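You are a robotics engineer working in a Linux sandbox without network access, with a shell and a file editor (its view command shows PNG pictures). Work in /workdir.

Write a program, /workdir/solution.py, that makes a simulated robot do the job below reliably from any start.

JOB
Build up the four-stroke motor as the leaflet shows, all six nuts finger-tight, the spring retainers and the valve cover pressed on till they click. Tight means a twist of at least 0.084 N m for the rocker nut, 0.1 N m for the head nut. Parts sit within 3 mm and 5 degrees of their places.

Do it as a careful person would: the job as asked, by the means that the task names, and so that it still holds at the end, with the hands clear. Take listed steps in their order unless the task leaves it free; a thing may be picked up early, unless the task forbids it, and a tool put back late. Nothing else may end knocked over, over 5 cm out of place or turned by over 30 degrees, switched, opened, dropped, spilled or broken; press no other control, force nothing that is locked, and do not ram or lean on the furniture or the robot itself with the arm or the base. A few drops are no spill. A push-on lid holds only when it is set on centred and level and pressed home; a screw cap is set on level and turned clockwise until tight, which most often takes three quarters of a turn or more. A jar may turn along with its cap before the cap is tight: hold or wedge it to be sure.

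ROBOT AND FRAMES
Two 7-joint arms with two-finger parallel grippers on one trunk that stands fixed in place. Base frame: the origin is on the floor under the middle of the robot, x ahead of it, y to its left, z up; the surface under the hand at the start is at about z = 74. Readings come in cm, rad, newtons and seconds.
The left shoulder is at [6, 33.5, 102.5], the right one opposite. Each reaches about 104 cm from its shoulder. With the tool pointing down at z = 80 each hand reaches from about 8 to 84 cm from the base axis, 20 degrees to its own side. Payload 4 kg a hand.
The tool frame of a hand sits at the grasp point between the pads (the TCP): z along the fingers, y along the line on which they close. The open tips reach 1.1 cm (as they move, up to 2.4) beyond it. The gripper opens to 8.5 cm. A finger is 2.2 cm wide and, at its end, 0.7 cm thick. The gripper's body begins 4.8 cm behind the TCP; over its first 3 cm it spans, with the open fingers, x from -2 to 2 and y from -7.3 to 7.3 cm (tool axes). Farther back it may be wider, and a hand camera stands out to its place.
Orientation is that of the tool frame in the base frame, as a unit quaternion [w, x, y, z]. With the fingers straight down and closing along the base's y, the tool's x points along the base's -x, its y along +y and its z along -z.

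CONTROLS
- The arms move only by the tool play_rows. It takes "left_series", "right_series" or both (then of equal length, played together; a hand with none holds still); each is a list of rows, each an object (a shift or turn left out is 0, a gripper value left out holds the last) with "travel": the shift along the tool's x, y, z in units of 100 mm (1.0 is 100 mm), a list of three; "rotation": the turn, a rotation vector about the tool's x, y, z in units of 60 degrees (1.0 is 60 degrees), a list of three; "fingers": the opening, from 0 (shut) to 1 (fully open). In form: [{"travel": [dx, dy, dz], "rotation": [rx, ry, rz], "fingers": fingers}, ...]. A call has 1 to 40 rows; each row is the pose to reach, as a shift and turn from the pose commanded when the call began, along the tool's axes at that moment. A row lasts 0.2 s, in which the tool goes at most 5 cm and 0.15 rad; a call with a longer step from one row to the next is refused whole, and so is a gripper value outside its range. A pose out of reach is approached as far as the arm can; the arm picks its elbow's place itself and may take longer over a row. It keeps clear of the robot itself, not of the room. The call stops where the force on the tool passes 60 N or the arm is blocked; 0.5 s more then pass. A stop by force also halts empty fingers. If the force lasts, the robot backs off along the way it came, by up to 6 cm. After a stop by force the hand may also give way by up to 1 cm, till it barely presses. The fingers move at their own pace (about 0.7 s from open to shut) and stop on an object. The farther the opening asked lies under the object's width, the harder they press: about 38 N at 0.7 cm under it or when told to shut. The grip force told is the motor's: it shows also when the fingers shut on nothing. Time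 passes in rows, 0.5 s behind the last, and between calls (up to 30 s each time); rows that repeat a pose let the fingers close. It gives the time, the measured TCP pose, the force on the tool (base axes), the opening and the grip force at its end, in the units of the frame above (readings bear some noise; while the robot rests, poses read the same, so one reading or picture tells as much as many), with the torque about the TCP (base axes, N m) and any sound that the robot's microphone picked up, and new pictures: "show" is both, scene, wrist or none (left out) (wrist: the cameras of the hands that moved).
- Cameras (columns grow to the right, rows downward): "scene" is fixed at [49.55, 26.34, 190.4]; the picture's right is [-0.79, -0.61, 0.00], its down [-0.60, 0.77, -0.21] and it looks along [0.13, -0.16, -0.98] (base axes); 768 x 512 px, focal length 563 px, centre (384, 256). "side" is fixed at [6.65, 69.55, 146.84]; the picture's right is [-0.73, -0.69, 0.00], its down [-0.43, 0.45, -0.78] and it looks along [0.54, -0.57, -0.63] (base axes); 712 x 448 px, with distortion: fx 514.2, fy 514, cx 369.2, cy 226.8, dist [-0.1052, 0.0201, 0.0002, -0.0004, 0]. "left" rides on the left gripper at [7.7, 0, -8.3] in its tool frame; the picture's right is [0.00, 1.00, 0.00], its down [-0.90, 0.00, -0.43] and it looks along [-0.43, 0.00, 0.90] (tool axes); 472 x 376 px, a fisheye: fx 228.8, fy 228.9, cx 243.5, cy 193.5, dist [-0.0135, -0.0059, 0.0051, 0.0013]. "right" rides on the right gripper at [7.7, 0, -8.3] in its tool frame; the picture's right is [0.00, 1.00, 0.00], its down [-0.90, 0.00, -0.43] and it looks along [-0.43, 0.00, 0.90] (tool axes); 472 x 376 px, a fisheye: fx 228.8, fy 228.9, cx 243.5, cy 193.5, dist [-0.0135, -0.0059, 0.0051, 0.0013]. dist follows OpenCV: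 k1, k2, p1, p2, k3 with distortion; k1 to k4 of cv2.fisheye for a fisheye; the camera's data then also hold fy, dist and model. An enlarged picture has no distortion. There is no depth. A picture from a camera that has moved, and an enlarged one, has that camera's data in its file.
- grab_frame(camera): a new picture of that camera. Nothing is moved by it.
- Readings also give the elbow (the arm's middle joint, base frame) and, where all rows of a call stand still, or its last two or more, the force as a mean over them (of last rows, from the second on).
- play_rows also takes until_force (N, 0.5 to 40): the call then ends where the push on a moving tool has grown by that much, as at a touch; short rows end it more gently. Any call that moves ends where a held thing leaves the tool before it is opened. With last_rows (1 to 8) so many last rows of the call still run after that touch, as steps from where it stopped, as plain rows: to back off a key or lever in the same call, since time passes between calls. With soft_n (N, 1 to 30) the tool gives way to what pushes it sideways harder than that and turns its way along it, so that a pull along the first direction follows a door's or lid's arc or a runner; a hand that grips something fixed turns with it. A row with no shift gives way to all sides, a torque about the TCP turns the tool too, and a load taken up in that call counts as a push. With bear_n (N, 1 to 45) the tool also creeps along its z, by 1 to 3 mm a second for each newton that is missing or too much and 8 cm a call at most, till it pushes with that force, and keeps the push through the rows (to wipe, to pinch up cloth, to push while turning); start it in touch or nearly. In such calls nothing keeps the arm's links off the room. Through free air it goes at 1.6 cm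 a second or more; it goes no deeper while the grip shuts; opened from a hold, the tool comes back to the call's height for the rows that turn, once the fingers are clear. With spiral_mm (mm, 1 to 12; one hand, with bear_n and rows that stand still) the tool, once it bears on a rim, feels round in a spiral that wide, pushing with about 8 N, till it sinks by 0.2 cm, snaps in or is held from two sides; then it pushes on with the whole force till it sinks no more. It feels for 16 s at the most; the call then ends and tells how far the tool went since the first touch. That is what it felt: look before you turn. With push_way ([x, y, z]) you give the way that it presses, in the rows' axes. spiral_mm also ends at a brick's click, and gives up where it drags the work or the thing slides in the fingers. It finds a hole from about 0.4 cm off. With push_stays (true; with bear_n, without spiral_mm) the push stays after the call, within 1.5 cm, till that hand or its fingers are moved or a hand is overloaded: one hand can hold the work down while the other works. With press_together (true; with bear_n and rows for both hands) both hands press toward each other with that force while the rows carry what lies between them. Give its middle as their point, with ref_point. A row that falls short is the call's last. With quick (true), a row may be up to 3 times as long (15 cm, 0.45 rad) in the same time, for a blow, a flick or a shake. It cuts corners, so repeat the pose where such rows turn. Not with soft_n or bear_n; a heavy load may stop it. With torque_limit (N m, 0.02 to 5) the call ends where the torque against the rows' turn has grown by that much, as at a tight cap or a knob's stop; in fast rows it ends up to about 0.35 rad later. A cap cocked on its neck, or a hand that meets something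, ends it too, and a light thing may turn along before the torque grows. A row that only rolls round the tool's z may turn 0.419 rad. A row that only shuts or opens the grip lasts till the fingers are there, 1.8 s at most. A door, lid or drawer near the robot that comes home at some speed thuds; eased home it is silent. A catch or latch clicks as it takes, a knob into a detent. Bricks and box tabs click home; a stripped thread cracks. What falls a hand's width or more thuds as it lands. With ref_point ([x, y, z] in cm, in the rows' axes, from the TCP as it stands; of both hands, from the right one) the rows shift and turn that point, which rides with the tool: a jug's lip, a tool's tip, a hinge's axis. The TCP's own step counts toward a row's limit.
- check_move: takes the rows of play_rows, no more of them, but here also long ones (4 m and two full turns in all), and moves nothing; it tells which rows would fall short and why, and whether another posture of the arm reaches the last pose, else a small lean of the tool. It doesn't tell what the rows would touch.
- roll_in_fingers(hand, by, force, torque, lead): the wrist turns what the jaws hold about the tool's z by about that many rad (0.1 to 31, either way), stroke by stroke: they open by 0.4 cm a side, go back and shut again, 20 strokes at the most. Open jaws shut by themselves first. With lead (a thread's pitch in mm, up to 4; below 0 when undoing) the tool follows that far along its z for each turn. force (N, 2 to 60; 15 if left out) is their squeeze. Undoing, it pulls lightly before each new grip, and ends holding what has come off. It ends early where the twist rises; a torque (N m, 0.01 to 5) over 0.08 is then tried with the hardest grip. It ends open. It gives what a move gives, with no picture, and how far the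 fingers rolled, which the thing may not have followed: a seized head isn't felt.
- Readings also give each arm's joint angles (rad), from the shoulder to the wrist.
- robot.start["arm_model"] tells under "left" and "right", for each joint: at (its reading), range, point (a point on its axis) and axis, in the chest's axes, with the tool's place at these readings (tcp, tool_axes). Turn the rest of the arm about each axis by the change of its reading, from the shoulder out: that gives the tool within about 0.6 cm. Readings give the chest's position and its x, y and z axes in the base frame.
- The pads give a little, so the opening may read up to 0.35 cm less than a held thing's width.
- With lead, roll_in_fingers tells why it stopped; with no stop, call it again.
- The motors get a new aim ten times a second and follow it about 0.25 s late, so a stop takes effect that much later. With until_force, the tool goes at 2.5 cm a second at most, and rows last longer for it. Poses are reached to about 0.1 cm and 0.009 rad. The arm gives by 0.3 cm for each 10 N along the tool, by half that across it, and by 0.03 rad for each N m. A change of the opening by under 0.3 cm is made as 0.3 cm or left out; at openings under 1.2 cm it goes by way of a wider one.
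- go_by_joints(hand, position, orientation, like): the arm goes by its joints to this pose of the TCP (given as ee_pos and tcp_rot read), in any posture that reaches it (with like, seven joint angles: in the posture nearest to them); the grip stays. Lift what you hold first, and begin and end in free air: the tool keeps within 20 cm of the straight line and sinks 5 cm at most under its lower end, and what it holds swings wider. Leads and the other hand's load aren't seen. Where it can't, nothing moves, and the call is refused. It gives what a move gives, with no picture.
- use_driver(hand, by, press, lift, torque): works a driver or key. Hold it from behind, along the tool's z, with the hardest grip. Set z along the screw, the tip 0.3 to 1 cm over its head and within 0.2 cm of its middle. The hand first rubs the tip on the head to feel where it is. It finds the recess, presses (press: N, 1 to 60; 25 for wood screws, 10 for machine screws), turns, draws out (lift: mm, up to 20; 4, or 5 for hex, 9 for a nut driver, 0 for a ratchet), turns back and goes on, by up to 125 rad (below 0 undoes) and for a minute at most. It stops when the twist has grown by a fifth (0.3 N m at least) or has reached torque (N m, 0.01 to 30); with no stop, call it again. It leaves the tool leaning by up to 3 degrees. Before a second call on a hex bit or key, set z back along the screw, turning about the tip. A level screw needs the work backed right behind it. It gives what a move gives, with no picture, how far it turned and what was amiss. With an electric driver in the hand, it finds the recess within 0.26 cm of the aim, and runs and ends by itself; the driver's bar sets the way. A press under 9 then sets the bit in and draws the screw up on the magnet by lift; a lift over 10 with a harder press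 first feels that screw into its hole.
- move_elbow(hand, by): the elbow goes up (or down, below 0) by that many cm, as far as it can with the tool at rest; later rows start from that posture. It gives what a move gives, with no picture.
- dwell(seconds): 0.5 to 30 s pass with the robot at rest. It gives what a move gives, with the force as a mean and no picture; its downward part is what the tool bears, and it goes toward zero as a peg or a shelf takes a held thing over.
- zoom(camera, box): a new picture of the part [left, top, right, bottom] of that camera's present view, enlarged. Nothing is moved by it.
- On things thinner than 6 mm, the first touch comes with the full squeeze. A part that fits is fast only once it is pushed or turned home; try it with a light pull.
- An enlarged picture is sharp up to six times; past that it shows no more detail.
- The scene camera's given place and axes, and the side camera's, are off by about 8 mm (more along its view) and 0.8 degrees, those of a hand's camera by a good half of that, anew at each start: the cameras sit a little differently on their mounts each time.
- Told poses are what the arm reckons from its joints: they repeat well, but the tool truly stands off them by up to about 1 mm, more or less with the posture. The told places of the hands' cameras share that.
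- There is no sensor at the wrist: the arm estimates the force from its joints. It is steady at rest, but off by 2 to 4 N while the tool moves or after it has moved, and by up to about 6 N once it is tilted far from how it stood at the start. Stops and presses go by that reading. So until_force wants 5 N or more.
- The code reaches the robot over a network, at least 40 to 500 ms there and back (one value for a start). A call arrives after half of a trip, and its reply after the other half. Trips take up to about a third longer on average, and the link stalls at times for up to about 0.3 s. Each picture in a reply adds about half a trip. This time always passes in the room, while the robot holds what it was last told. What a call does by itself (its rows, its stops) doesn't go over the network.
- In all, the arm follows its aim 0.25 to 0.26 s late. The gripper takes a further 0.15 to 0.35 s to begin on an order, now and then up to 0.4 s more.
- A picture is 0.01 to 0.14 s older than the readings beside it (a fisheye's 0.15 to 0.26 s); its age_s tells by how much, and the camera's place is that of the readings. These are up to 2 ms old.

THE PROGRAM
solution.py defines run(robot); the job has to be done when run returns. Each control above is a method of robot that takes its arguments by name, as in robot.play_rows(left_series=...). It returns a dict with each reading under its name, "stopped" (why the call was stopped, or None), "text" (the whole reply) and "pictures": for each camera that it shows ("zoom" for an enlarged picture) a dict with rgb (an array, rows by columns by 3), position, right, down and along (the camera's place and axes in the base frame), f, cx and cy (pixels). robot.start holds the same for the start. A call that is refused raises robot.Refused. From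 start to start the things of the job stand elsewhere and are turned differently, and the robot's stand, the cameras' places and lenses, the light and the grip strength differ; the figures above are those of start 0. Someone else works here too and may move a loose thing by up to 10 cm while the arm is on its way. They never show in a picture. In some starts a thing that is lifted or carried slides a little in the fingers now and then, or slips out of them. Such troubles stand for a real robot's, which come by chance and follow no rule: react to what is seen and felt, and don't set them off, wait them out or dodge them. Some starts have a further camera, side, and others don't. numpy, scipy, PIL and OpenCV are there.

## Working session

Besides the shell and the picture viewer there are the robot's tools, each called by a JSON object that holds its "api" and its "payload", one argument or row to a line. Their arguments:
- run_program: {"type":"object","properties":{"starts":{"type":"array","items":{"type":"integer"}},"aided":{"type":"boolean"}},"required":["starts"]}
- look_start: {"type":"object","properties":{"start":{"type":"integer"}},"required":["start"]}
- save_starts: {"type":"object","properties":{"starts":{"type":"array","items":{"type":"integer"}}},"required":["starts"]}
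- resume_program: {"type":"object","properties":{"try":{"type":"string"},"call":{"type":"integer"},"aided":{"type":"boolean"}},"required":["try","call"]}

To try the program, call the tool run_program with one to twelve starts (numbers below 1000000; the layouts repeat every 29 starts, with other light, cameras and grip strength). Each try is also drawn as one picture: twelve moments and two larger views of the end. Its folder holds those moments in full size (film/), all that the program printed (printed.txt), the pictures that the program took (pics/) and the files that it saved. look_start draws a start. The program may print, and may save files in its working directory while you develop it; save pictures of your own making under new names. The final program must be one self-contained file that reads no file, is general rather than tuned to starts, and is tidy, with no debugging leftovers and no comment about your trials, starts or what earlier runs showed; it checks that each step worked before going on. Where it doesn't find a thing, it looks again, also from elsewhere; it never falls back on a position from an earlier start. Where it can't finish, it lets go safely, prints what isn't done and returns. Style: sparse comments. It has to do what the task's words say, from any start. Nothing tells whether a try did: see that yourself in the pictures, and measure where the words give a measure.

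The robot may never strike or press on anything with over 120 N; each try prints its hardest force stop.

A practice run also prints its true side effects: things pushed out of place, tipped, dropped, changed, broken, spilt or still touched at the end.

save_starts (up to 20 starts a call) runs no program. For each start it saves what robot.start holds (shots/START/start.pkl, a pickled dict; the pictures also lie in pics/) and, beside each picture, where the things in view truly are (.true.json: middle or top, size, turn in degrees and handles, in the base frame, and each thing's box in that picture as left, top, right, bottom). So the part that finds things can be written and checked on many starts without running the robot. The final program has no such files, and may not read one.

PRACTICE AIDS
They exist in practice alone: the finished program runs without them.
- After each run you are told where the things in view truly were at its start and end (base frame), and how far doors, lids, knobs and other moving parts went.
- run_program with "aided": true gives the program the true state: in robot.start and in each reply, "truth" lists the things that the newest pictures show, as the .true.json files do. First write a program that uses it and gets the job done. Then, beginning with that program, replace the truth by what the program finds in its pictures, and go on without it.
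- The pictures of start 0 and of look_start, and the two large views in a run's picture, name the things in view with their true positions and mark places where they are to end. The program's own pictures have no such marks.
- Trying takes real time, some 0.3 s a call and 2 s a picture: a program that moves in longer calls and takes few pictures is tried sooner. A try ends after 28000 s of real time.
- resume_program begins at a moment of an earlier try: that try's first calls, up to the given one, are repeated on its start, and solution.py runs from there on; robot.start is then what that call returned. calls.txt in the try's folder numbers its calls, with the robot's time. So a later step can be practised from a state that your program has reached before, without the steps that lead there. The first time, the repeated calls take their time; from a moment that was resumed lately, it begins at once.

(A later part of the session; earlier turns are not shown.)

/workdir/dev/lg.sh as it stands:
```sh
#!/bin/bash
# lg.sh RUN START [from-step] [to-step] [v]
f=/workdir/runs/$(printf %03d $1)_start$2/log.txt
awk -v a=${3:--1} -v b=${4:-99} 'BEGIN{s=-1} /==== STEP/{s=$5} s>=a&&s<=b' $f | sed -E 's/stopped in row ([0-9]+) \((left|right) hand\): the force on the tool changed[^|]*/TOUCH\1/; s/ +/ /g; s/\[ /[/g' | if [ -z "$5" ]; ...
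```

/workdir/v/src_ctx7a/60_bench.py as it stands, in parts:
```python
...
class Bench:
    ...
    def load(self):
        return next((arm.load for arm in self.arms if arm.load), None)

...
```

```bash
cd /workdir; grep -c crack runs/032_*/log.txt | tr '\n' ' '; echo; for s in 32 34 38 46 48 57; do echo "== $s"; n=$(grep -n -m1 -E "TROUBLE.*get through|STEP FAILED" runs/032_start$s/log.txt | cut -d: -f1); [ $s = 57 ] && n=$(grep -n -m1 -E "STEP FAILED" runs/032_start$s/log.txt | cut -d: -f1); [ $s = 38 -o $s = 46 -o $s = 48 ] && n=$(grep -n -m1 -E "TROUBLE.*get through" runs/032_start$s/log.txt | cut -d: -f1); head -$n runs/032_start$s/log.txt | grep TAKE | tail -1 | cut -c1-200; sed -n "$((n-5)),$((n))p" runs/032_start$s/log.txt | sed -E 's/ +/ /g' | cut -c1-330; done
```

```text
runs/032_start29/log.txt:0 runs/032_start32/log.txt:0 runs/032_start34/log.txt:0 runs/032_start36/log.txt:0 runs/032_start38/log.txt:0 runs/032_start41/log.txt:0 runs/032_start42/log.txt:0 runs/032_start46/log.txt:0 runs/032_start48/log.txt:0 runs/032_start51/log.txt:0 runs/032_start54/log.txt:0 runs/032_start57/log.txt:0 
== 32
[947 2026s] TAKE rocker nut [46.   -0.   74.94] q0.70 left final cost 1.2 risk 0.0 grip 0 slant 2 2 forced 0 roll 0.1 -2.3
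[947 2026s] . dwell [47.73 -0.44 79.69] e [-0.01 0.04 0. ] 
[947 2026s] TAKE rocker nut [46. -0. 74.94] q0.70 left final cost 1.2 risk 0.0 grip 0 slant 2 2 forced 0 roll 0.1 -2.3
[948 2029s] . r 21 [ 47.63 -0.47 105.06] e [ 7.63 45.53 -0.94] F [-0.4 -0.3 -1.3] M0.20 w 2.52 0.0 q7 -1.1 right hand out of reach, approached as far as the arm can: row 7 (row 7: joint 6 at its end (1 is at the shoulder); short by 1.0 cm and 0.0 rad)
[949 2030s] . r 15 [ 47.65 -0.47 105.27] e [ 7.65 45.53 -0.73] F [-0.2 -0.7 -1.8] M0.12 w 2.52 0.0 q7 -1.1 right hand out of reach, approached as far as the arm can: row 1 (row 1: joint 6 at its end (1 is at the shoulder); short by 0.7 cm and 0.017 rad)
[950 2030s] . r 15 [ 47.62 -0.48 105.36] e [ 7.62 45.52 -0.64] F [-0.7 -0.9 -1.6] M0.05 w 2.52 0.2 q7 -1.1 right hand out of reach, approached as far as the arm can: row 1 (row 1: joint 6 at its end (1 is at the shoulder); short by 0.6 cm and 0.017 rad)
[950 2030s] TROUBLE Trouble('the right arm did not get through') ['attempt', 'fetch', 'take', 'travel', 'travel', 'follow']
== 34
[346 670s] TAKE head nut [36.   0.  74.8] q0.71 right final cost 1.1 risk 0.0 grip 0 slant 4 4 forced 0 roll 0.3 -2.7
[398 846s] . r 3 {'torque_limit': 0.15} [65.8 -3.27 89.63] e [ 0.01 -0.05 0.02] F [1.4 0. 0.6] M0.07 w 1.32 20.5 q7 3.1 right hand out of reach, approached as far as the arm can: row 3 (row 3: joint 7 at its end (1 is at the shoulder); short by 0.0 cm and 0.227 rad)
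[399 847s] . r 1 g2.0 [65.79 -3.27 89.63] e [-0.01 0. 0. ] F [0.2 0.1 0.4] M0.12 w 2.04 0.2 q7 3.1 
[400 850s] . r 16 [65.76 -3.25 89.56] e [-0.05 0.01 -0.04] F [1.3 0.3 2.2] M-0.09 w 2.04 0.0 q7 3.1 right hand out of reach, approached as far as the arm can: row 2 (row 2: joint 7 at its end (1 is at the shoulder); short by 0.1 cm and 0.367 rad)
[401 851s] . r 16 [65.76 -3.25 89.57] e [-0.05 0.01 -0.03] F [-0.3 -0.7 1.3] M0.02 w 2.04 0.0 q7 3.1 right hand out of reach, approached as far as the arm can: row 2 (row 2: joint 7 at its end (1 is at the shoulder); short by 0.0 cm and 0.349 rad)
[402 852s] . r 16 [65.75 -3.25 89.69] e [-0.06 0.01 0.09] F [ 0.6 -0.4 1.1] M0.18 w 2.04 0.0 q7 3.1 right hand out of reach, approached as far as the arm can: row 2 (row 2: joint 7 at its end (1 is at the shoulder); short by 0.0 cm and 0.367 rad)
[402 852s] TROUBLE Trouble('the right arm did not get through') ['attempt', 'tighten', 'wind_back', 'follow']
== 38
[807 2165s] TAKE rocker nut [ 46.   -22.    74.65] q0.82 right UP cost 15.1 risk 0.0 grip 1 slant 45 45 forced 0 roll -0.4 -2.5
[808 2170s] . l 16 [ 39.99 45.93 105.99] e [-0.01 -0.07 -0.01] F [ 1. 0. -1.8] M0.10 w 2.11 0.1 q7 0.4 
[809 2172s] . dwell [ 39.98 45.95 105.99] e [-0.02 -0.05 -0.01] 
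[810 2176s] . r 25 g2.5 [ 44.91 -22.68 106.06] e [-0.6 -2.37 26.93] F [-2. -1.5 0.1] M0.37 w 2.52 0.0 q7 0.4 right hand out of reach, approached as far as the arm can: row 16 (row 16: joint 1, 6 at its end (1 is at the shoulder); short by 0.7 cm and 0.052 rad)
[811 2177s] . r 10 g2.5 [ 44.89 -22.69 106.06] e [-0.62 -2.38 26.93] F [-2.7 -1.7 0.1] M0.50 w 2.52 0.1 q7 0.4 right hand out of reach, approached as far as the arm can: row 1 (row 1: joint 1, 6 at its end (1 is at the shoulder); short by 0.8 cm and 0.052 rad)
[812 2178s] . r 10 g2.5 [ 44.89 -22.69 106.08] e [-0.62 -2.38 26.95] F [-2.9 -2. -0.3] M0.50 w 2.52 0.0 q7 0.4 right hand out of reach, approached as far as the arm can: row 1 (row 1: joint 1, 6 at its end (1 is at the shoulder); short by 0.8 cm and 0.035 rad)
[812 2178s] TROUBLE Trouble('the right arm did not get through') ['attempt', 'fetch', 'shift', 'take', 'travel', 'follow']
== 46
[766 1767s] TAKE rocker nut [46.   -0.   74.94] q0.75 left final cost 0.8 risk 0.0 grip 0 slant 0 0 forced 0 roll 0.1 -2.0
[766 1767s] . dwell [47.75 -0.53 79.7 ] e [ 0.06 -0.07 0.01] 
[766 1767s] TAKE rocker nut [46. -0. 74.94] q0.75 left final cost 0.8 risk 0.0 grip 0 slant 0 0 forced 0 roll 0.1 -2.0
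[767 1769s] . r 21 [ 47.86 -0.58 103.99] e [ 7.86 45.42 -2.01] F [ 1.7 -1. -1.2] M-0.13 w 2.53 0.1 q7 -1.1 right hand out of reach, approached as far as the arm can: row 7 (row 7: joint 6 at its end (1 is at the shoulder); short by 2.0 cm and 0.017 rad)
[768 1770s] . r 16 [ 47.69 -0.59 103.72] e [ 7.69 45.41 -2.28] F [-0.3 0.3 -0.5] M-0.15 w 2.53 0.0 q7 -1.0 right hand out of reach, approached as far as the arm can: row 2 (row 2: joint 6 at its end (1 is at the shoulder); short by 2.2 cm and 0.0 rad)
[769 1772s] . r 16 [ 47.82 -0.55 104.28] e [ 7.82 45.45 -1.72] F [ 0.4 0.1 -0.8] M-0.12 w 2.53 0.0 q7 -1.1 right hand out of reach, approached as far as the arm can: row 2 (row 2: joint 6 at its end (1 is at the shoulder); short by 1.8 cm and 0.017 rad)
[769 1772s] TROUBLE Trouble('the right arm did not get through') ['attempt', 'fetch', 'take', 'travel', 'travel', 'follow']
== 48
[708 1906s] TAKE rocker nut [46.   -0.   74.94] q0.75 left final cost 1.0 risk 0.0 grip 0 slant 2 2 forced 0 roll -0.4 -2.4
[774 2095s] . l 3 {'torque_limit': 0.15} [66.92 13.8 93.71] e [-0. 0. 0.03] F [0.5 1.9 4.6] M-0.01 w 1.4 17.8 q7 -3.1 left hand out of reach, approached as far as the arm can: row 3 (row 3: joint 7 at its end (1 is at the shoulder); short by 0.0 cm and 0.122 rad)
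[775 2096s] . l 1 g2.0 [66.87 13.75 93.62] e [-0.05 -0.05 -0.09] F [-0.6 -1. 1. ] M-0.12 w 2.0 0.1 q7 -3.1 
[776 2097s] . l 16 [66.9 13.77 93.61] e [-0.02 -0.02 -0.06] F [ 0.5 -1.7 -0.2] M-0.09 w 2.0 0.0 q7 -3.1 left hand out of reach, approached as far as the arm can: row 2 (row 2: joint 7 at its end (1 is at the shoulder); short by 0.0 cm and 0.367 rad)
[777 2098s] . l 16 [66.9 13.76 93.62] e [-0.02 -0.03 -0.05] F [ 0.5 -1.7 -0.1] M-0.09 w 2.0 0.1 q7 -3.1 left hand out of reach, approached as far as the arm can: row 2 (row 2: joint 7 at its end (1 is at the shoulder); short by 0.0 cm and 0.367 rad)
[778 2099s] . l 16 [66.93 13.85 93.75] e [0.01 0.06 0.08] F [-0.6 -1.9 -0.2] M-0.09 w 2.0 0.1 q7 -3.1 left hand out of reach, approached as far as the arm can: row 2 (row 2: joint 7 at its end (1 is at the shoulder); short by 0.0 cm and 0.367 rad)
[778 2099s] TROUBLE Trouble('the left arm did not get through') ['attempt', 'tighten', 'wind_back', 'follow']
== 57
[805 1706s] TAKE rocker nut [46.    0.   74.94] q0.75 left final cost 1.4 risk 0.0 grip 0 slant 2 2 forced 0 roll 0.1 -2.4
[1000 2025s] . dwell [ 78.88 -14.25 107.62] e [ 0.03 -0.04 0.02] 
[1001 2025s] . r 1 g8.5 [ 78.88 -14.25 107.62] e [ 0.03 -0.04 0.02] F [0.4 0.4 1. ] M-0.03 w 8.53 0.0 q7 -0.7 
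[1002 2026s] . r 6 [ 78.81 -14.38 108.21] e [-0.04 -0.17 -2.39] F [-0.5 -1. 0.4] M-0.01 w 8.53 0.0 q7 -0.7 right hand out of reach, approached as far as the arm can: row 2 (row 2: joint 1 at its end (1 is at the shoulder); short by 0.7 cm and 0.0 rad)
[1003 2027s] . r 6 [ 78.87 -14.3 108.23] e [ 0.02 -0.09 -2.37] F [-0.8 -0.5 -0.6] M0.02 w 8.53 0.0 q7 -0.7 right hand out of reach, approached as far as the arm can: row 2 (row 2: joint 1 at its end (1 is at the shoulder); short by 0.6 cm and 0.0 rad)
[1004 2028s] . r 6 [ 78.8 -14.45 108.51] e [-0.05 -0.24 -2.09] F [-0.5 -0.5 -0.2] M-0.07 w 8.53 0.0 q7 -0.7 right hand out of reach, approached as far as the arm can: row 2 (row 2: joint 1 at its end (1 is at the shoulder); short by 0.3 cm and 0.0 rad)
[1004 2028s] STEP FAILED Traceback (most recent call last):
```

```bash
cd /workdir; python - <<'EOF'
import pickle,numpy as np
s=pickle.load(open('shots/0/start.pkl','rb'))
print([k for k in s])
for side in ('left','right'):
    m=s['arm_model'][side]
    for k,v in m.items(): print(side,k,np.round(v,3).tolist())
print(s['text'][-600:])
EOF
ls runs/032_start38; sed -n '808,813p' runs/032_start38/calls.txt | cut -c1-400; grep -n "joints allow" -r runs/032_start38/*.txt | head -2 | cut -c1-300
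```

```text
['stopped', 'text', 'time_s', 'left_ee_pos', 'left_tcp_rot', 'left_ft_force', 'left_moment', 'left_grip_width', 'left_grip_force', 'left_joint angles', 'left_elbow', 'right_ee_pos', 'right_tcp_rot', 'right_ft_force', 'right_moment', 'right_grip_width', 'right_grip_force', 'right_joint angles', 'right_elbow', 'chest position', 'chest axes', 'pictures', 'arm_model']
left at [-0.006, 0.29, -0.615, 1.376, 0.165, 1.527, 2.544]
left range [[-3.054, 3.054], [-2.199, 2.199], [-3.054, 3.054], [0.035, 2.531], [-3.054, 3.054], [-2.042, 2.042], [-3.054, 3.054]]
left point [[6.0, 33.0, -12.84], [6.0, 33.54, 0.0], [12.0, 34.21, 20.16], [17.66, 33.72, 40.43], [34.53, 21.5, 39.63], [43.28, 15.54, 39.17], [43.28, 15.52, 22.43]]
left axis [[0.0, 0.0, -1.0], [-0.006, 1.0, 0.0], [0.286, 0.002, 0.958], [0.548, 0.82, -0.165], [0.826, -0.561, -0.043], [0.562, 0.827, -0.0], [0.0, -0.0, -1.0]]
calls.txt
film
film.png
log.txt
meta.pkl
pics
printed.txt
solution.py
state0.pkl
state1.pkl
state10.pkl
state11.pkl
state12.pkl
state13.pkl
state14.pkl
state15.pkl
state16.pkl
state17.pkl
state2.pkl
state3.pkl
state4.pkl
state5.pkl
state6.pkl
state7.pkl
state8.pkl
state9.pkl
survey132.pkl
808 2170.4 s play_rows
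809 2171.7 s dwell
810 2175.8 s play_rows
811 2176.8 s play_rows
812 2177.7 s play_rows
813 2179.0 s dwellTraceback (most recent call last):
  File "<stdin>", line 6, in <module>
    return _wrapfunc(a, 'round', decimals=decimals, out=out)
    return _wrapit(obj, method, *args, **kwds)
    result = getattr(arr, method)(*args, **kwds)
numpy._core._exceptions._UFuncOutputCastingError: Cannot cast ufunc 'multiply' output from dtype('float64') to dtype('bool') with casting rule 'same_kind'
```

```bash
cd /workdir; W=250 dev/lg.sh 32 36 | sed -E 's/d\(base\) \[[^]]*\] //; s/ at \[[^]]*\]//' | cut -c1-200 | grep -v "dwell" | head -150
```

```text
[132 147s] STOCK ball(84,-14)1.00 leaflet(88,23)1.00 leaflet(87,-61)1.00 block(62,7)0.85 head(49,30)0.74 gasket(71,31)0.91 cover(62,51)0.87 guide plate(52,15)0.75 peg stand(69,-41)0.69 rod holder(71,-
[132 147s] ==== STEP 0 gasket (0, 0) real 341
[137 190s] sight block q 0.8 d(tool) [-0.08 -0.1 0. ] r(tool) [-0. 0. 0.1] TRUE blue valve spring [10.41 -3.09 -5.4 ] y-134.0 t0 [74.0, 76.4]
[137 190s] TAKE gasket [71.46 31.26 75.7 ] q0.91 left final cost 0.8 risk 0.0 grip 1 slant 0 0 forced 0 roll -0.0 -0.4
[140 196s] locate gasket q 0.88 d(tool) [-0.16 -0.13 0. ] r(tool) [0. 0. -0.1] TRUE head gasket [0. 0.02 0. ] y-86.0 t0 [75.6, 75.8]
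[147 208s] gauge gasket q 0.84 d(tool) [0.03 0.01 -0.02] r(tool) [-0.3 0.6 -0.3] TRUE head gasket [-0. 0.04 -0.03] y-90.0 t0 [88.5, 88.8]
[153 220s] bottom gasket q 0.76 d(tool) [-0. -0.02 0.01] r(tool) [0.1 -0.1 -0.2] TRUE head gasket [-0.01 -0.01 -0.05] y-90.0 t0 [83.4, 83.7]
[153 220s] seat err [0.02 0.02 -0.1 ]
[157 226s] check gasket q 0.84 d(tool) [0.04 -0.02 -0.05] r(tool) [-0.1 0.5 -0.2] TRUE head gasket [-0.03 -0.01 -0.05] y-90.0 t0 [83.2, 83.4]
[157 226s] ==== STEP 1 head (0, 0) real 417
[157 226s] TAKE guide plate [52.14 14.95 74.85] q0.75 right SHIFT cost 2.0 risk 0.0 grip 0 slant 12 12 forced 0 roll -1.2 0.0
[162 242s] locate guide plate q 0.8 d(tool) [0.22 -0.07 -0.05] r(tool) [-0. 0. -0.2] TRUE guide plate [-0.04 0.01 -0.05] y126.0 t0 [74.0, 75.7]
[169 255s] gauge guide plate q 0.84 d(tool) [-0.07 -0.02 0.02] r(tool) [0.1 0.5 -0.3] TRUE guide plate [0.11 0.07 0.06] y51.0 t0 [76.0, 77.7]
[174 264s] TAKE spring [72.34 3.81 75.2 ] q0.81 left SHIFT cost 2.8 risk 1.0 grip 0 slant 6 6 forced 0 roll -0.1 0.1
[179 282s] locate spring q 0.89 d(tool) [0.17 -0.15 0.02] r(tool) [-0. 0. 0.] TRUE blue valve spring [-0.05 0. 0. ] y-134.0 t0 [74.0, 76.4]
[187 298s] gauge spring q 0.85 d(tool) [-0.04 -0.02 0.03] r(tool) [-0.3 0.3 -0. ] TRUE blue valve spring [-0.05 0.05 0.02] y-173.0 t0 [76.0, 78.4]
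[195 312s] sight block q 0.69 d(tool) [0.08 0.08 0. ] r(tool) [-0. -0. -0.] TRUE head gasket [0.08 0.1 2.7 ] y-90.0 t0 [83.2, 83.4]
[195 312s] TAKE head [48.94 29.55 77.75] q0.74 left final cost 1.2 risk 0.0 grip 0 slant 0 0 forced 0 roll -1.5 1.1
[198 321s] locate head q 0.65 d(tool) [0.07 -0.15 0. ] r(tool) [-0. 0. -0.1] TRUE cylinder head [-0. 0.05 -0.05] y82.0 t0 [74.0, 81.5]
[205 339s] gauge head q 0.7 d(tool) [0.08 0.04 0.05] r(tool) [-0.1 0.6 0.1] TRUE cylinder head [-0.04 -0.05 0. ] y-90.0 t0 [88.5, 96.0]
[211 353s] bottom head q 0.68 d(tool) [-0.02 0.03 0.03] r(tool) [-0.1 -0.1 -0. ] TRUE cylinder head [-0.09 -0.04 0.1 ] y-90.0 t1 [83.3, 91.0]
[211 353s] seat err [-0.02 0.04 -0.05]
[215 361s] check head q 0.74 d(tool) [0.04 0.08 0.13] r(tool) [-0.3 0.2 -0. ] TRUE cylinder head [-0.05 0.01 0.07] y-90.0 t0 [83.4, 90.9]
[215 361s] ==== STEP 2 head nut (-5.2, 3.8) real 549
[215 361s] TAKE head nut [33.78 -5.62 74.8 ] q0.60 left final cost 0.7 risk 0.0 grip 0 slant 2 2 forced 0 roll -0.1 -2.2
[218 368s] locate head nut q 0.73 d(tool) [-0.22 -0. 0.01] r(tool) [0. -0. 0.3] TRUE head nut [-0.02 0.06 0. ] y164.0 t0 [74.0, 75.6]
[225 385s] sight head q 0.48 d(tool) [0.06 0.02 -0. ] r(tool) [-0. 0. 0.] TRUE cylinder head [-0.03 -0.04 -0.05] y-90.0 t0 [83.4, 90.9]
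[226 385s] gauge head nut q 0.6 d(tool) [-0.08 -0.02 -0.02] r(tool) [0. -0.8 -0.2] TRUE head nut [-0.01 -0. -0.04] y-40.0 t0 [88.4, 90.0]
[230 392s] bottom head nut q 0.67 d(tool) [-0.01 -0.01 0.05] r(tool) [-0. -0.4 -0.1] TRUE head nut [-0. 0.03 -0.03] y-40.0 t0 [87.1, 88.7]
[230 392s] seat err [0.07 0.03 0.03]
[233 406s] STARTED 0.09449824746081287
[271 552s] TIGHT True
[272 552s] check head nut q 0.82 d(tool) [0.05 -0.07 0.13] r(tool) [-0.2 -0.2 -39.7] TRUE head nut [-0.02 0.03 0.13] y-61.0 t0 [86.4, 88.0]
[272 552s] ==== STEP 3 head nut (5.2, 3.8) real 805
[272 552s] TAKE head nut [50.69 -2.94 74.8 ] q0.62 left final cost 1.3 risk 0.0 grip 0 slant 4 4 forced 0 roll 1.1 -2.6
[275 560s] locate head nut q 0.69 d(tool) [-0.11 0.22 0.01] r(tool) [0.1 -0. 1.3] TRUE head nut [-0. -0.03 -0. ] y-77.0 t0 [74.0, 75.6]
[282 577s] sight head q 0.63 d(tool) [-0.02 0.03 0. ] r(tool) [0. -0. -0.] TRUE cylinder head [-0.06 -0.04 -0.05] y-90.0 t0 [83.4, 90.9]
[283 577s] gauge head nut q 0.68 d(tool) [-0.02 -0.03 0.03] r(tool) [0.1 -0.2 -0.2] TRUE head nut [0.02 0.12 0.07] y150.0 t0 [88.5, 90.1]
[287 584s] bottom head nut q 0.71 d(tool) [-0.02 0.01 0.05] r(tool) [-0. -0. 0.] TRUE head nut [-0.02 0.07 0.03] y150.0 t0 [87.1, 88.7]
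[287 584s] seat err [0.07 -0.01 -0.04]
[290 599s] STARTED 0.09698504344662373
[328 749s] TIGHT True
[329 749s] check head nut q 0.8 d(tool) [0.04 -0.05 0.12] r(tool) [-0.1 -0.2 -35.9] TRUE head nut [-0.02 0.04 0.11] y125.0 t0 [86.3, 88.0]
[329 749s] ==== STEP 4 head nut (-5.2, -3.8) real 1067
[329 749s] TAKE head nut [62.52 -19.6 74.8 ] q0.51 right final cost 1.4 risk 0.0 grip 0 slant 0 0 forced 0 roll -0.6 -1.9
[334 762s] locate head nut q 0.56 d(tool) [0.3 -0.16 -0. ] r(tool) [-0. -0. -2.8] TRUE head nut [-0. -0.02 0. ] y140.0 t0 [74.0, 75.6]
[341 776s] sight head q 0.63 d(tool) [0.02 0.05 0. ] r(tool) [-0. -0. -0.] TRUE cylinder head [-0.06 -0.09 -0.05] y-90.0 t0 [83.4, 90.9]
[342 776s] gauge head nut q 0.67 d(tool) [-0.02 0. -0. ] r(tool) [0. -0.7 0. ] TRUE head nut [-0.04 0.1 -0.01] y-120.0 t0 [88.5, 90.1]
[346 783s] bottom head nut q 0.72 d(tool) [-0. 0.04 0.02] r(tool) [-0.2 -0.8 0.1] TRUE head nut [0.01 0. -0.01] y-120.0 t0 [87.1, 88.7]
[346 783s] seat err [0.03 0. 0.02]
[351 800s] STARTED 0.08952465548919113
[388 976s] TIGHT True
[389 976s] check head nut q 0.75 d(tool) [0.01 0.04 0.04] r(tool) [-0.3 -0.2 -37.2] TRUE head nut [0.02 0.04 0.04] y-144.0 t0 [86.4, 88.0]
[389 976s] ==== STEP 5 head nut (5.2, -3.8) real 1355
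[389 976s] TAKE head nut [50.4 4.68 74.8 ] q0.58 left final cost 3.2 risk 0.0 grip 0 slant 6 6 forced 0 roll 2.0 -2.0
[394 993s] locate head nut q 0.75 d(tool) [0.14 0.17 -0.01] r(tool) [0.1 -0. 0.9] TRUE head nut [-0. 0.12 0. ] y-127.0 t0 [74.0, 75.6]
[401 1012s] sight head q 0.64 d(tool) [-0. 0.05 0. ] r(tool) [0. 0. -0.] TRUE cylinder head [-0.11 -0.09 -0.05] y-90.0 t0 [83.4, 90.9]
[402 1012s] gauge head nut q 0.65 d(tool) [-0.06 0.01 -0.01] r(tool) [-0.1 -0.4 0.1] TRUE head nut [-0.03 -0. -0. ] y120.0 t0 [88.5, 90.1]
[406 1019s] bottom head nut q 0.63 d(tool) [-0.02 0. 0.04] r(tool) [0. -0.1 0. ] TRUE head nut [-0.02 0.03 -0. ] y120.0 t0 [87.1, 88.7]
[406 1019s] seat err [0.01 -0.03 -0. ]
[410 1033s] STARTED 0.08952465548919113
[445 1185s] TIGHT True
[446 1185s] check head nut q 0.75 d(tool) [0.03 -0.04 0.1 ] r(tool) [-0.1 0.1 -34.8] TRUE head nut [-0.03 0.05 0. ] y94.0 t0 [86.3, 87.9]
[446 1185s] ==== STEP 6 guide plate (0, 0) real 1645
[446 1185s] TAKE guide plate [38. 10. 74.85] q0.80 left final cost 3.9 risk 0.0 grip 0 slant 0 0 forced 0 roll -1.5 1.1
[449 1195s] locate guide plate q 0.77 d(tool) [0.09 0.03 0. ] r(tool) [-0. 0. 0.1] TRUE guide plate [0.02 0.04 -0.05] y50.0 t0 [74.0, 75.7]
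[456 1210s] sight head q 0.69 d(tool) [0.15 0.01 0. ] r(tool) [0. 0. -0.1] TRUE cylinder head [-0.11 0.06 -0.05] y-90.0 t0 [83.4, 90.9]
[457 1210s] gauge guide plate q 0.85 d(tool) [0.09 -0.05 0.03] r(tool) [0.5 1. 0.1] TRUE guide plate [-0.06 -0.02 -0.02] y-90.0 t0 [92.1, 93.8]
[463 1223s] bottom guide plate q 0.8 d(tool) [-0.07 0.03 0.07] r(tool) [-0.6 -0.3 0. ] TRUE guide plate [-0.1 -0.1 0.09] y-90.0 t1 [87.7, 89.5]
[463 1223s] seat err [0.04 0.06 -0.13]
[467 1228s] check guide plate q 0.87 d(tool) [-0.04 -0.01 0.12] r(tool) [-0.2 0.2 0.1] TRUE guide plate [-0.06 -0.08 0.08] y-90.0 t0 [87.8, 89.5]
[467 1228s] ==== STEP 7 push rod (-1.9, 2.6) real 1692
[467 1228s] TAKE push rod [69.95 -26.88 80.15] q0.62 right final cost 4.8 risk 0.0 grip 0 slant 12 12 forced 0 roll 0.0 -0.1
[472 1242s] locate rod holder q 0.68 d(tool) [-0.1 0.15 -0.02] r(tool) [-0. 0. 0.1] TRUE push rod [-1.02 -1.91 4.3 ] y-115.0 t2 [74.6, 85.7]
[473 1242s] locate push rod q 0.58 d(tool) [-0.12 0.14 -0.02] r(tool) [-1.4 1. -0.2] TRUE push rod [0.07 0.1 -0.05] y-115.0 t2 [74.6, 85.7]
[480 1257s] sight guide plate q 0.86 d(tool) [-0.16 0.12 -0.03] r(tool) [0.1 0. -0.4] TRUE guide plate [-0.01 0.11 -0.05] y-90.0 t0 [87.8, 89.5]
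[481 1257s] gauge push rod q 0.64 d(tool) [0.05 -0.1 -0.01] r(tool) [0.4 0.5 0.1] TRUE push rod [-0.02 0.09 -0. ] y-81.0 t1 [89.2, 100.3]
[487 1273s] bottom push rod q 0.35 d(tool) [-0.56 -0.03 -0.1 ] r(tool) [0. -3.1 0. ] TRUE push rod [0.33 0.22 -0.04] y-82.0 t0 [78.7, 89.8]
[487 1273s] seat err [-0.41 -0.31 -0.05]
[491 1278s] check push rod q 0.63 d(tool) [-0.01 -0.01 0.18] r(tool) [-0.2 -0.2 -0. ] TRUE push rod [0.13 0.16 0.07] y-82.0 t0 [78.7, 89.8]
[491 1278s] ==== STEP 8 push rod (1.9, 2.6) real 1750
[491 1278s] TAKE push rod [71.87 -22.59 80.15] q0.62 right final cost 2.0 risk 0.0 grip 0 slant 9 9 forced 0 roll 0.1 0.6
[494 1284s] locate rod holder q 0.64 d(tool) [0.06 -0.11 0.01] r(tool) [-0. 0. 0.3] TRUE push rod [1.03 2.28 4.3 ] y-115.0 t0 [74.6, 85.7]
[495 1284s] locate push rod q 0.65 d(tool) [0.08 0.02 0.01] r(tool) [-0.1 1.1 0.3] TRUE push rod [0.05 0.11 -0.05] y-115.0 t0 [74.6, 85.7]
[503 1300s] sight guide plate q 0.76 d(tool) [-0.08 -0.03 -0.01] r(tool) [-0. -0. 0.2] TRUE guide plate [0.07 0.08 -0.05] y-90.0 t0 [87.8, 89.5]
[504 1300s] gauge push rod q 0.68 d(tool) [-0.13 -0.01 0.04] r(tool) [0.1 -1. 0. ] TRUE push rod [0.05 0.01 0.06] y-120.0 t1 [89.2, 100.3]
[510 1316s] bottom push rod q 0.29 d(tool) [-1.04 0.03 -0.44] r(tool) [-0.1 -6.4 -0. ] TRUE push rod [0.55 0.08 -0.23] y-125.0 t1 [78.7, 89.8]
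[510 1316s] seat err [-1.18 -0.03 0.17]
[514 1322s] check push rod q 0.5 d(tool) [-0. -0.02 0.09] r(tool) [-0.2 -0.1 0. ] TRUE push rod [-0.01 0.14 -0.01] y-125.0 t0 [78.7, 89.8]
[514 1322s] ==== STEP 9 spring (-1.9, -2.6) real 1800
[514 1322s] TAKE spring [55.89 -8.57 75.2 ] q0.84 left final cost 1.9 risk 0.0 grip 0 slant 4 4 forced 0 roll -1.0 0.1
[519 1338s] locate spring q 0.86 d(tool) [-0.11 -0.19 0.01] r(tool) [-0. 0. 0.] TRUE blue valve spring [-0.02 0.03 -0. ] y-49.0 t0 [74.0, 76.4]
[526 1351s] sight head q 0.65 d(tool) [-0. -0.25 0. ] r(tool) [-0. -0. -0.] TRUE cylinder head [-0.1 0.02 -0.05] y-90.0 t0 [83.4, 90.9]
[527 1351s] gauge spring q 0.8 d(tool) [-0.01 -0. 0.05] r(tool) [0. 0.6 -0. ] TRUE blue valve spring [0.01 0.01 0.03] y-101.0 t0 [91.0, 93.4]
[533 1363s] bottom spring q 0.59 d(tool) [-0.03 -0.03 0. ] r(tool) [-0.2 -0.3 0. ] TRUE blue valve spring [0.03 -0.03 0.08] y-101.0 t0 [86.3, 88.8]
[533 1363s] seat err [0.08 0.05 -0.07]
[537 1369s] check spring q 0.84 d(tool) [0.03 -0.05 0.12] r(tool) [-0.2 -0.1 0. ] TRUE blue valve spring [0.07 -0.02 0.13] y-101.0 t0 [86.4, 88.8]
[537 1369s] ==== STEP 10 spring (1.9, -2.6) real 1852
[537 1369s] TAKE spring [46. -26. 75.2] q0.89 right final cost 2.5 risk 0.0 grip 0 slant 4 4 forced 0 roll 0.0 0.1
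[542 1381s] locate spring q 0.85 d(tool) [-0.12 0.01 0.01] r(tool) [-0. 0. 0.] TRUE blue valve spring [0.11 0.04 0. ] y-173.0 t0 [74.0, 76.4]
[549 1394s] sight head q 0.64 d(tool) [-0.04 -0.04 0. ] r(tool) [-0. 0. -0.1] TRUE cylinder head [-0.04 0. -0.05] y-90.0 t0 [83.4, 90.9]
[550 1394s] gauge spring q 0.8 d(tool) [0.01 -0. -0.03] r(tool) [-0.2 0.1 0. ] TRUE blue valve spring [0.04 -0. -0.04] y-152.0 t0 [91.0, 93.4]
[556 1406s] bottom spring q 0.71 d(tool) [-0.01 -0.01 0.01] r(tool) [-0. -0.1 0. ] TRUE blue valve spring [0.09 0.02 0.01] y-152.0 t0 [86.4, 88.8]
[556 1406s] seat err [-0.04 -0.02 -0.01]
[560 1412s] check spring q 0.84 d(tool) [-0.02 -0.01 0.07] r(tool) [-0. 0. -0.] TRUE blue valve spring [0.08 0.01 0.07] y-152.0 t0 [86.4, 88.8]
[560 1412s] ==== STEP 11 retainer (-1.9, -2.6) real 1904
[560 1412s] TAKE retainer [44.83 0.54 74.37] q0.73 left final cost 1.8 risk 0.0 grip 0 slant 0 0 forced 0 roll -0.0 -0.1
[565 1426s] locate retainer q 0.8 d(tool) [-0.07 -0.27 0. ] r(tool) [-0. 0. -0.] TRUE spring retainer [-0.04 0.01 0.03] y-126.0 t0 [74.0, 74.7]
[572 1438s] sight head q 0.7 d(tool) [0.06 -0.02 0. ] r(tool) [-0. -0. 0.1] TRUE cylinder head [-0.1 0. -0.05] y-90.0 t0 [83.4, 90.9]
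[573 1438s] gauge retainer q 0.8 d(tool) [-0.02 0. -0. ] r(tool) [-0.1 0.9 0. ] TRUE spring retainer [-0.03 -0.04 -0.04] y-106.0 t1 [91.0, 91.8]
[578 1448s] bottom retainer q 0.86 d(tool) [-0.01 -0.01 0.01] r(tool) [-0.1 -0. 0. ] TRUE spring retainer [0.01 0.03 0.02] y-106.0 t1 [88.9, 89.7]
[578 1448s] seat err [0. -0.02 -0.04]
[587 1465s] PRESSED True
[588 1465s] check retainer q 0.84 d(tool) [-0.02 0.01 0.04] r(tool) [-0. 0.1 -0. ] TRUE spring retainer [-0.07 0.01 0.07] y-106.0 t0 [88.8, 89.5]
[588 1465s] ==== STEP 12 retainer (1.9, -2.6) real 1968
[588 1465s] TAKE retainer [56.96 -23.28 74.38] q0.75 right final cost 2.3 risk 0.0 grip 0 slant 0 0 forced 0 roll 0.0 0.6
[593 1477s] locate retainer q 0.71 d(tool) [-0.07 -0.18 -0. ] r(tool) [-0. -0. 0.] TRUE spring retainer [0.14 0.11 0.02] y-130.0 t0 [74.0, 74.7]
[600 1490s] sight head q 0.64 d(tool) [-0.08 0.01 0. ] r(tool) [0. -0. 0.] TRUE cylinder head [-0.02 0.01 -0.05] y-90.0 t0 [83.4, 90.9]
[601 1490s] gauge retainer q 0.78 d(tool) [-0. -0.03 0.01] r(tool) [0. -0.1 0. ] TRUE spring retainer [0.09 0. 0.04] y-140.0 t1 [91.0, 91.8]
[606 1499s] bottom retainer q 0.83 d(tool) [-0.01 0.02 -0.03] r(tool) [0.1 -0.2 0. ] TRUE spring retainer [0.11 0.06 0.03] y-140.0 t1 [88.9, 89.7]
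[606 1499s] seat err [-0.03 -0.05 -0.05]
[615 1516s] PRESSED True
[616 1516s] check retainer q 0.81 d(tool) [-0.04 0.02 -0.01] r(tool) [0. 0. -0.] TRUE spring retainer [0.02 0.04 0.02] y-140.0 t0 [88.8, 89.5]
[616 1516s] ==== STEP 13 rocker (-1.9, 0.0) real 2043
[616 1516s] TAKE rocker [39.56 -17.74 74.6 ] q0.83 left final cost 1.0 risk 0.0 grip 0 slant 0 0 forced 0 roll 1.3 -0.4
[621 1531s] locate rocker q 0.86 d(tool) [-0.21 -0.03 -0. ] r(tool) [-0. 0. 1.2] TRUE rocker arm [-0.01 0.1 -0. ] y140.0 t0 [74.0, 75.2]
[628 1546s] sight head q 0.71 d(tool) [0.04 0.06 0. ] r(tool) [-0. -0. 0.4] TRUE cylinder head [-0.06 0.06 -0.05] y-90.0 t0 [83.4, 90.9]
[629 1546s] gauge rocker q 0.79 d(tool) [-0.02 0.01 0. ] r(tool) [-0.2 -0.1 -0. ] TRUE rocker arm [-0.06 0.06 0.05] y-90.0 t0 [91.9, 93.2]
[634 1556s] bottom rocker q 0.69 d(tool) [-0.02 -0.01 0.02] r(tool) [0.1 -0.1 -0.1] TRUE rocker arm [0.03 0.06 0.06] y-90.0 t0 [89.8, 91.0]
[634 1556s] seat err [0.02 -0. -0.06]
[638 1561s] check rocker q 0.8 d(tool) [0.02 0.01 0.12] r(tool) [0.1 -0.1 0.1] TRUE rocker arm [0.02 0.07 0.12] y-90.0 t0 [89.8, 91.0]
[638 1561s] ==== STEP 14 rocker (1.9, 0.0) real 2104
[638 1561s] TAKE rocker [64.91 -12.92 74.6 ] q0.79 right final cost 3.9 risk 0.0 grip 0 slant 2 2 forced 0 roll 1.3 0.6
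[643 1574s] locate rocker q 0.8 d(tool) [-0.16 -0.23 -0.01] r(tool) [-0. -0. 0.2] TRUE rocker arm [0.1 -0.04 0. ] y36.0 t0 [74.0, 75.2]
[650 1587s] sight head q 0.74 d(tool) [-0.08 0.01 -0. ] r(tool) [0. -0. -0.3] TRUE cylinder head [0.02 0.08 -0.05] y-90.0 t0 [83.4, 90.9]
[651 1587s] gauge rocker q 0.79 d(tool) [0.02 -0. 0.02] r(tool) [-0.3 -0.5 -0.1] TRUE rocker arm [0.08 0.05 0.06] y90.0 t0 [92.0, 93.2]
[656 1597s] bottom rocker q 0.68 d(tool) [-0.03 0.01 0. ] r(tool) [-0.1 -0.1 -0.1] TRUE rocker arm [0.1 0.06 0.04] y90.0 t1 [89.7, 91.0]
[656 1597s] seat err [0.02 0.01 -0.05]
[660 1603s] check rocker q 0.79 d(tool) [0.03 0.02 0.04] r(tool) [0.1 -0.1 -0. ] TRUE rocker arm [0.09 0.1 0.03] y90.0 t0 [89.8, 91.0]
[660 1603s] ==== STEP 15 rocker nut (-1.9, 0.0) real 2159
[660 1603s] TAKE rocker nut [46.1 -9.19 74.65] q0.62 right SHIFT cost 0.8 risk 0.0 grip 1 slant 0 0 forced 0 roll 0.0 -0.8
[663 1609s] locate rocker nut q 0.68 d(tool) [0.08 -0.18 0. ] r(tool) [-0. 0. 0.4] TRUE head nut [12.11 10.8 12.45] y94.0 t0 [86.3, 87.9]
[670 1622s] gauge rocker nut q 0.8 d(tool) [0.01 -0.03 0.02] r(tool) [-0.1 0.6 -0.1] TRUE head nut [12.21 1.85 10.44] y94.0 t0 [86.3, 87.9]
[675 1631s] TAKE rocker nut [46. 0. 74.65] q0.68 left UP cost 16.1 risk 1.0 grip 1 slant 45 45 forced 0 roll -0.4 -2.5
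[680 1645s] locate rocker nut q 0.73 d(tool) [0.08 0.06 -0.08] r(tool) [0.3 0. 0.3] TRUE head nut [12.13 1.68 12.45] y94.0 t0 [86.3, 87.9]
[687 1658s] gauge rocker nut q 0.9 d(tool) [-0.21 0.01 0.24] r(tool) [0. -0.1 0. ] TRUE head nut [12.19 1.82 10.42] y94.0 t0 [86.3, 87.9]
[692 1668s] TAKE rocker nut [46. -0. 74.94] q0.73 left final cost 0.8 risk 0.0 grip 0 slant 0 0 forced 0 roll -0.2 -2.0
[695 1674s] locate rocker nut q 0.79 d(tool) [0.11 -0.01 -0. ] r(tool) [-0. 0. -0.1] TRUE head nut [12.1 1.85 12.15] y94.0 t0 [86.3, 87.9]
[702 1689s] sight head q 0.7 d(tool) [0.12 0.09 -0. ] r(tool) [0. 0. 0.1] TRUE cylinder head [-0.07 -0.04 -0.05] y-90.0 t0 [83.4, 90.9]
[703 1689s] gauge rocker nut q 0.71 d(tool) [-0.07 -0.01 -0.07] r(tool) [-0. -0.1 -0.1] TRUE rocker arm [0.07 0.15 -2.65] y-90.0 t0 [89.8, 91.0]
```

```bash
cd /workdir; for s in 41 51 54; do for n in $(grep -n "TROUBLE.*slipped" runs/032_start$s/log.txt | cut -d: -f1); do echo "== $s"; head -$n runs/032_start$s/log.txt | grep TAKE | tail -1 | cut -c1-170; sed -n "$((n-4)),$((n-1))p" runs/032_start$s/log.txt | sed -E 's/ +/ /g' | cut -c1-250; tail -n +$n runs/032_start$s/log.txt | grep -m1 STOCK | cut -c1-700;  tail -n +$n runs/032_start$s/log.txt | grep -m1 -A4 TAKE | grep -v ' \. ' | cut -c1-250; done; done; grep -h "NOT TAKEN\|RAKE" runs/032_*/log.txt | wc -l; grep -c "NOT TAKEN" runs/032_*/log.txt | tr '\n' ' '
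```

```text
== 41
[619 1533s] TAKE rocker [45.21  0.54 74.6 ] q0.85 left final cost 1.1 risk 0.0 grip 0 slant 2 2 forced 0 roll -0.6 -0.4
[625 1550s] . l 4 [45.11 0.65 78.42] e [ 0.04 -0.02 -0.02] F [ 0.2 0.5 -1.1] M0.05 w 2.6 0.0 q7 -1.0 
[626 1553s] . l 6 {'until_force': 8} [45.12 0.59 76.74] e [ 0.05 -0.08 0.05] F [-0.8 -0.4 -0.6] M-0.01 w 2.6 0.0 q7 -1.0 
[627 1554s] . l 1 g0.9 [45.12 0.6 76.73] e [ 0.05 -0.07 0.04] F [-0.7 -0.5 -0.5] M0.00 w 1.72 34.9 q7 -1.0 
[628 1556s] . l 4 [45.13 0.65 78.28] e [ 0.06 -0.02 0.09] F [-1.2 -0.5 -0.3] M-0.13 w 0.8 0.0 q7 -1.0 stopped in row 4 (left hand): the held thing left the tool; RESYNC
[658 1594s] STOCK ball(84,-12)1.00 leaflet(88,26)1.00 leaflet(87,-61)1.00 block(62,7)0.82 cover(67,43)0.85 rod holder(67,-14)0.69 peg stand(69,-41)0.64 rocker(53,-19)0.83 rocker nut(53,-26)0.55 rocker nut(69,-33)0.55 rocker(45,1)0.84 MISSING []
[658 1594s] TAKE rocker [45.14  0.52 74.6 ] q0.84 left final cost 1.1 risk 0.0 grip 0 slant 2 2 forced 0 roll -0.6 -0.4
== 41
[793 1958s] TAKE rocker nut [46.   -0.   74.94] q0.75 left final cost 0.9 risk 0.0 grip 0 slant 2 2 forced 0 roll 0.6 -2.4
[797 1966s] . l 4 [46.03 0.05 79.38] e [ 0.02 -0.05 0.02] F [-1. 0. -0.5] M0.02 w 2.52 0.1 q7 0.4 
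[798 1969s] . l 6 {'until_force': 8} [46.04 0.07 77.75] e [ 0.03 -0.03 0.14] F [-1.5 0.8 -0.2] M-0.10 w 2.52 0.1 q7 0.4 
[799 1971s] . l 1 g1.0 [46.04 0.03 77.74] e [ 0.03 -0.07 0.13] F [-0.9 0.1 -0.8] M-0.10 w 1.27 17.6 q7 0.4 
[800 1973s] . l 4 [45.99 0.06 79.25] e [-0.02 -0.04 0.14] F [-1.3 -0.3 -0.5] M-0.16 w 0.97 0.0 q7 0.4 stopped in row 4 (left hand): the held thing left the tool; RESYNC
[830 2012s] STOCK ball(84,-12)1.00 leaflet(88,26)1.00 leaflet(87,-61)1.00 block(62,7)0.82 cover(67,43)0.85 rod holder(67,-14)0.69 peg stand(69,-41)0.64 rocker nut(46,-0)0.70 MISSING []
[830 2012s] TAKE rocker nut [46.12 -0.17 74.95] q0.70 left final cost 0.9 risk 0.0 grip 0 slant 2 2 forced 0 roll -0.3 -2.4
== 51
[137 190s] TAKE gasket [70.39 20.09 75.7 ] q0.91 left final cost 0.8 risk 0.0 grip 1 slant 0 0 forced 0 roll -0.2 -0.5
[142 200s] . l 6 {'until_force': 8} [68.68 24.48 77.54] e [-0.03 0. -0.05] F [-0.9 0.4 0.3] M0.13 w 4.68 0.2 q7 -0.4 
[143 202s] . l 1 g3.4 [68.68 24.48 77.59] e [-0.03 0. 0. ] F [-0.9 0.3 0.3] M0.13 w 3.84 16.8 q7 -0.4 
[144 204s] . l 4 [68.75 24.49 79.07] e [ 0.04 0.01 -0.02] F [ 0.2 0.5 -0.9] M-0.08 w 3.84 17.2 q7 -0.4 
[145 206s] . l 12 [68.38 23.47 90.37] e [ 7.82 22.24 -0.12] F [0.4 0.1 0. ] M-0.03 w 3.43 0.1 q7 -0.4 stopped in row 4 (left hand): the held thing left the tool; RESYNC
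[174 237s] STOCK ball(83,-29)1.00 leaflet(87,13)1.00 leaflet(87,-71)1.00 block(62,-3)0.82 head(40,21)0.67 cover(55,24)0.81 guide plate(45,1)0.78 peg stand(69,-50)0.81 rod holder(72,-27)0.71 spring(71,-43)0.89 spring(63,9)0.87 rocker(54,-38)0.85 retainer(65,-31)0.81 rocker(60,-24)0.81 retainer(46,-40)0.80 head nut(44,-29)0.63 head nut(38,-15)0.60 rocker nut(43,-4)0.59 head nut(52,-46)0.58 head nut(69,0)0.42 rocker nut(69,8)0.41 push rod(72,-30)0.71 push rod(72,-25)0.71 gasket(70,19)0.91 MISSING []
[177 247s] TAKE gasket [70.34 19.13 75.7 ] q0.91 left final cost 0.8 risk 0.0 grip 1 slant 0 0 forced 0 roll -0.5 -0.5
[180 252s] locate gasket q 0.87 d(base) [ 0.05  0.09 -0.  ] d(tool) [ 0.08 -0.07  0.  ] r(tool) [-0.   0.   0.3] at [70.4  19.22 75.6 ] TRUE head gasket [0.   0.18 0.  ] y-73.0 t0 [75.6, 75.8]
== 54
[434 856s] TAKE head nut [ 61.77 -11.16  74.8 ] q0.66 right final cost 1.0 risk 0.0 grip 0 slant 0 0 forced 0 roll -0.2 -1.3
[441 870s] . r 6 {'until_force': 8} [ 61.86 -11.15 77.09] e [ 0.02 0.05 -0.06] F [-2.8 0.4 1.1] M0.09 w 2.44 0.1 q7 -0.0 
[442 872s] . r 1 g1.0 [ 61.85 -11.16 77.09] e [ 0.01 0.04 -0.06] F [-2.9 0.4 1.2] M0.10 w 1.27 14.2 q7 -0.0 
[443 873s] . r 4 [ 61.92 -11.19 78.67] e [0.08 0.01 0.02] F [-1.1 -0.5 -2.8] M-0.28 w 1.27 21.1 q7 -0.0 
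[444 877s] . r 17 [58.46 6. 93.51] e [ 0.28 -0.75 1.92] F [-3.6 -2.3 -1.7] M-0.14 w 0.97 0.1 q7 1.0 heard: thud | stopped in row 15 (right hand): the held thing left the tool; RESYNC
[476 910s] STOCK ball(83,-12)1.00 leaflet(87,27)1.00 leaflet(87,-56)1.00 block(62,12)0.84 cover(61,52)0.84 guide plate(50,42)0.74 peg stand(69,-35)0.73 rod holder(70,-16)0.63 spring(55,-5)0.90 spring(44,-18)0.89 rocker(41,8)0.84 rocker(69,-27)0.82 retainer(53,0)0.82 rocker nut(45,-2)0.58 rocker nut(63,-26)0.57 push rod(71,-19)0.63 push rod(70,-14)0.63 retainer(36,-4)0.84 head nut(77,-5)0.32 MISSING []
[826 1220s] TAKE guide plate [50.32 42.45 74.85] q0.74 left final cost 3.7 risk 0.0 grip 0 slant 2 2 forced 0 roll -1.1 -1.9
== 54
[849 1276s] TAKE push rod [ 71.07 -18.65  80.15] q0.63 right final cost 7.3 risk 0.0 grip 0 slant 20 20 forced 0 roll 1.7 -2.5
[857 1292s] . r 4 [ 70.46 -19.06 88.75] e [-0.1 -0.01 -0.03] F [-1. -1.2 2.9] M-0.08 w 2.16 0.0 q7 -1.7 
[858 1294s] . r 7 {'until_force': 8} [ 70.53 -19.04 86.75] e [-0.08 0.02 -0.11] F [-2.7 -1.8 2.7] M-0.01 w 2.16 0.1 q7 -1.7 
[859 1295s] . r 1 g0.0 [ 70.57 -19.04 86.79] e [-0.04 0.02 -0.07] F [-2.1 -1.8 2.9] M-0.02 w 0.6 41.2 q7 -1.7 
[860 1297s] . r 8 [ 70.57 -19.08 90.63] e [-0.04 -0.02 -0.23] F [-3. -1.4 -1.5] M-0.46 w 0.0 34.6 q7 -1.7 stopped in row 7 (right hand): the held thing left the tool; RESYNC
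[888 1321s] STOCK ball(83,-12)1.00 leaflet(87,27)1.00 leaflet(87,-56)1.00 block(62,12)0.84 cover(61,52)0.84 peg stand(69,-35)0.73 rod holder(70,-16)0.51 spring(55,-5)0.90 spring(44,-18)0.89 rocker(41,8)0.84 rocker(69,-27)0.82 retainer(53,0)0.82 rocker nut(45,-2)0.58 rocker nut(63,-26)0.57 push rod(70,-14)0.63 retainer(36,-4)0.84 head nut(59,-55)0.38 push rod(77,-18)0.53 MISSING []
[888 1321s] TAKE push rod [ 69.68 -14.16  80.15] q0.63 right final cost 7.3 risk 0.0 grip 0 slant 20 20 forced 0 roll -1.8 -2.5
[892 1336s] locate rod holder q 0.55 d(base) [-0.1   0.18 -0.  ] d(tool) [ 0.18  0.07 -0.06] r(tool) [ 0.1 -0.   0.5] at [ 70.26 -16.26  74.  ] TRUE push rod [-0.65  2.16  4.3 ] y-74.0 t2 [74.6, 85.7]
64
runs/032_start29/log.txt:0 runs/032_start32/log.txt:2 runs/032_start34/log.txt:0 runs/032_start36/log.txt:0 runs/032_start38/log.txt:0 runs/032_start41/log.txt:0 runs/032_start42/log.txt:0 runs/032_start46/log.txt:1 runs/032_start48/log.txt:0 runs/032_start51/log.txt:2 runs/032_start54/log.txt:1 runs/032_start57/log.txt:2 
```

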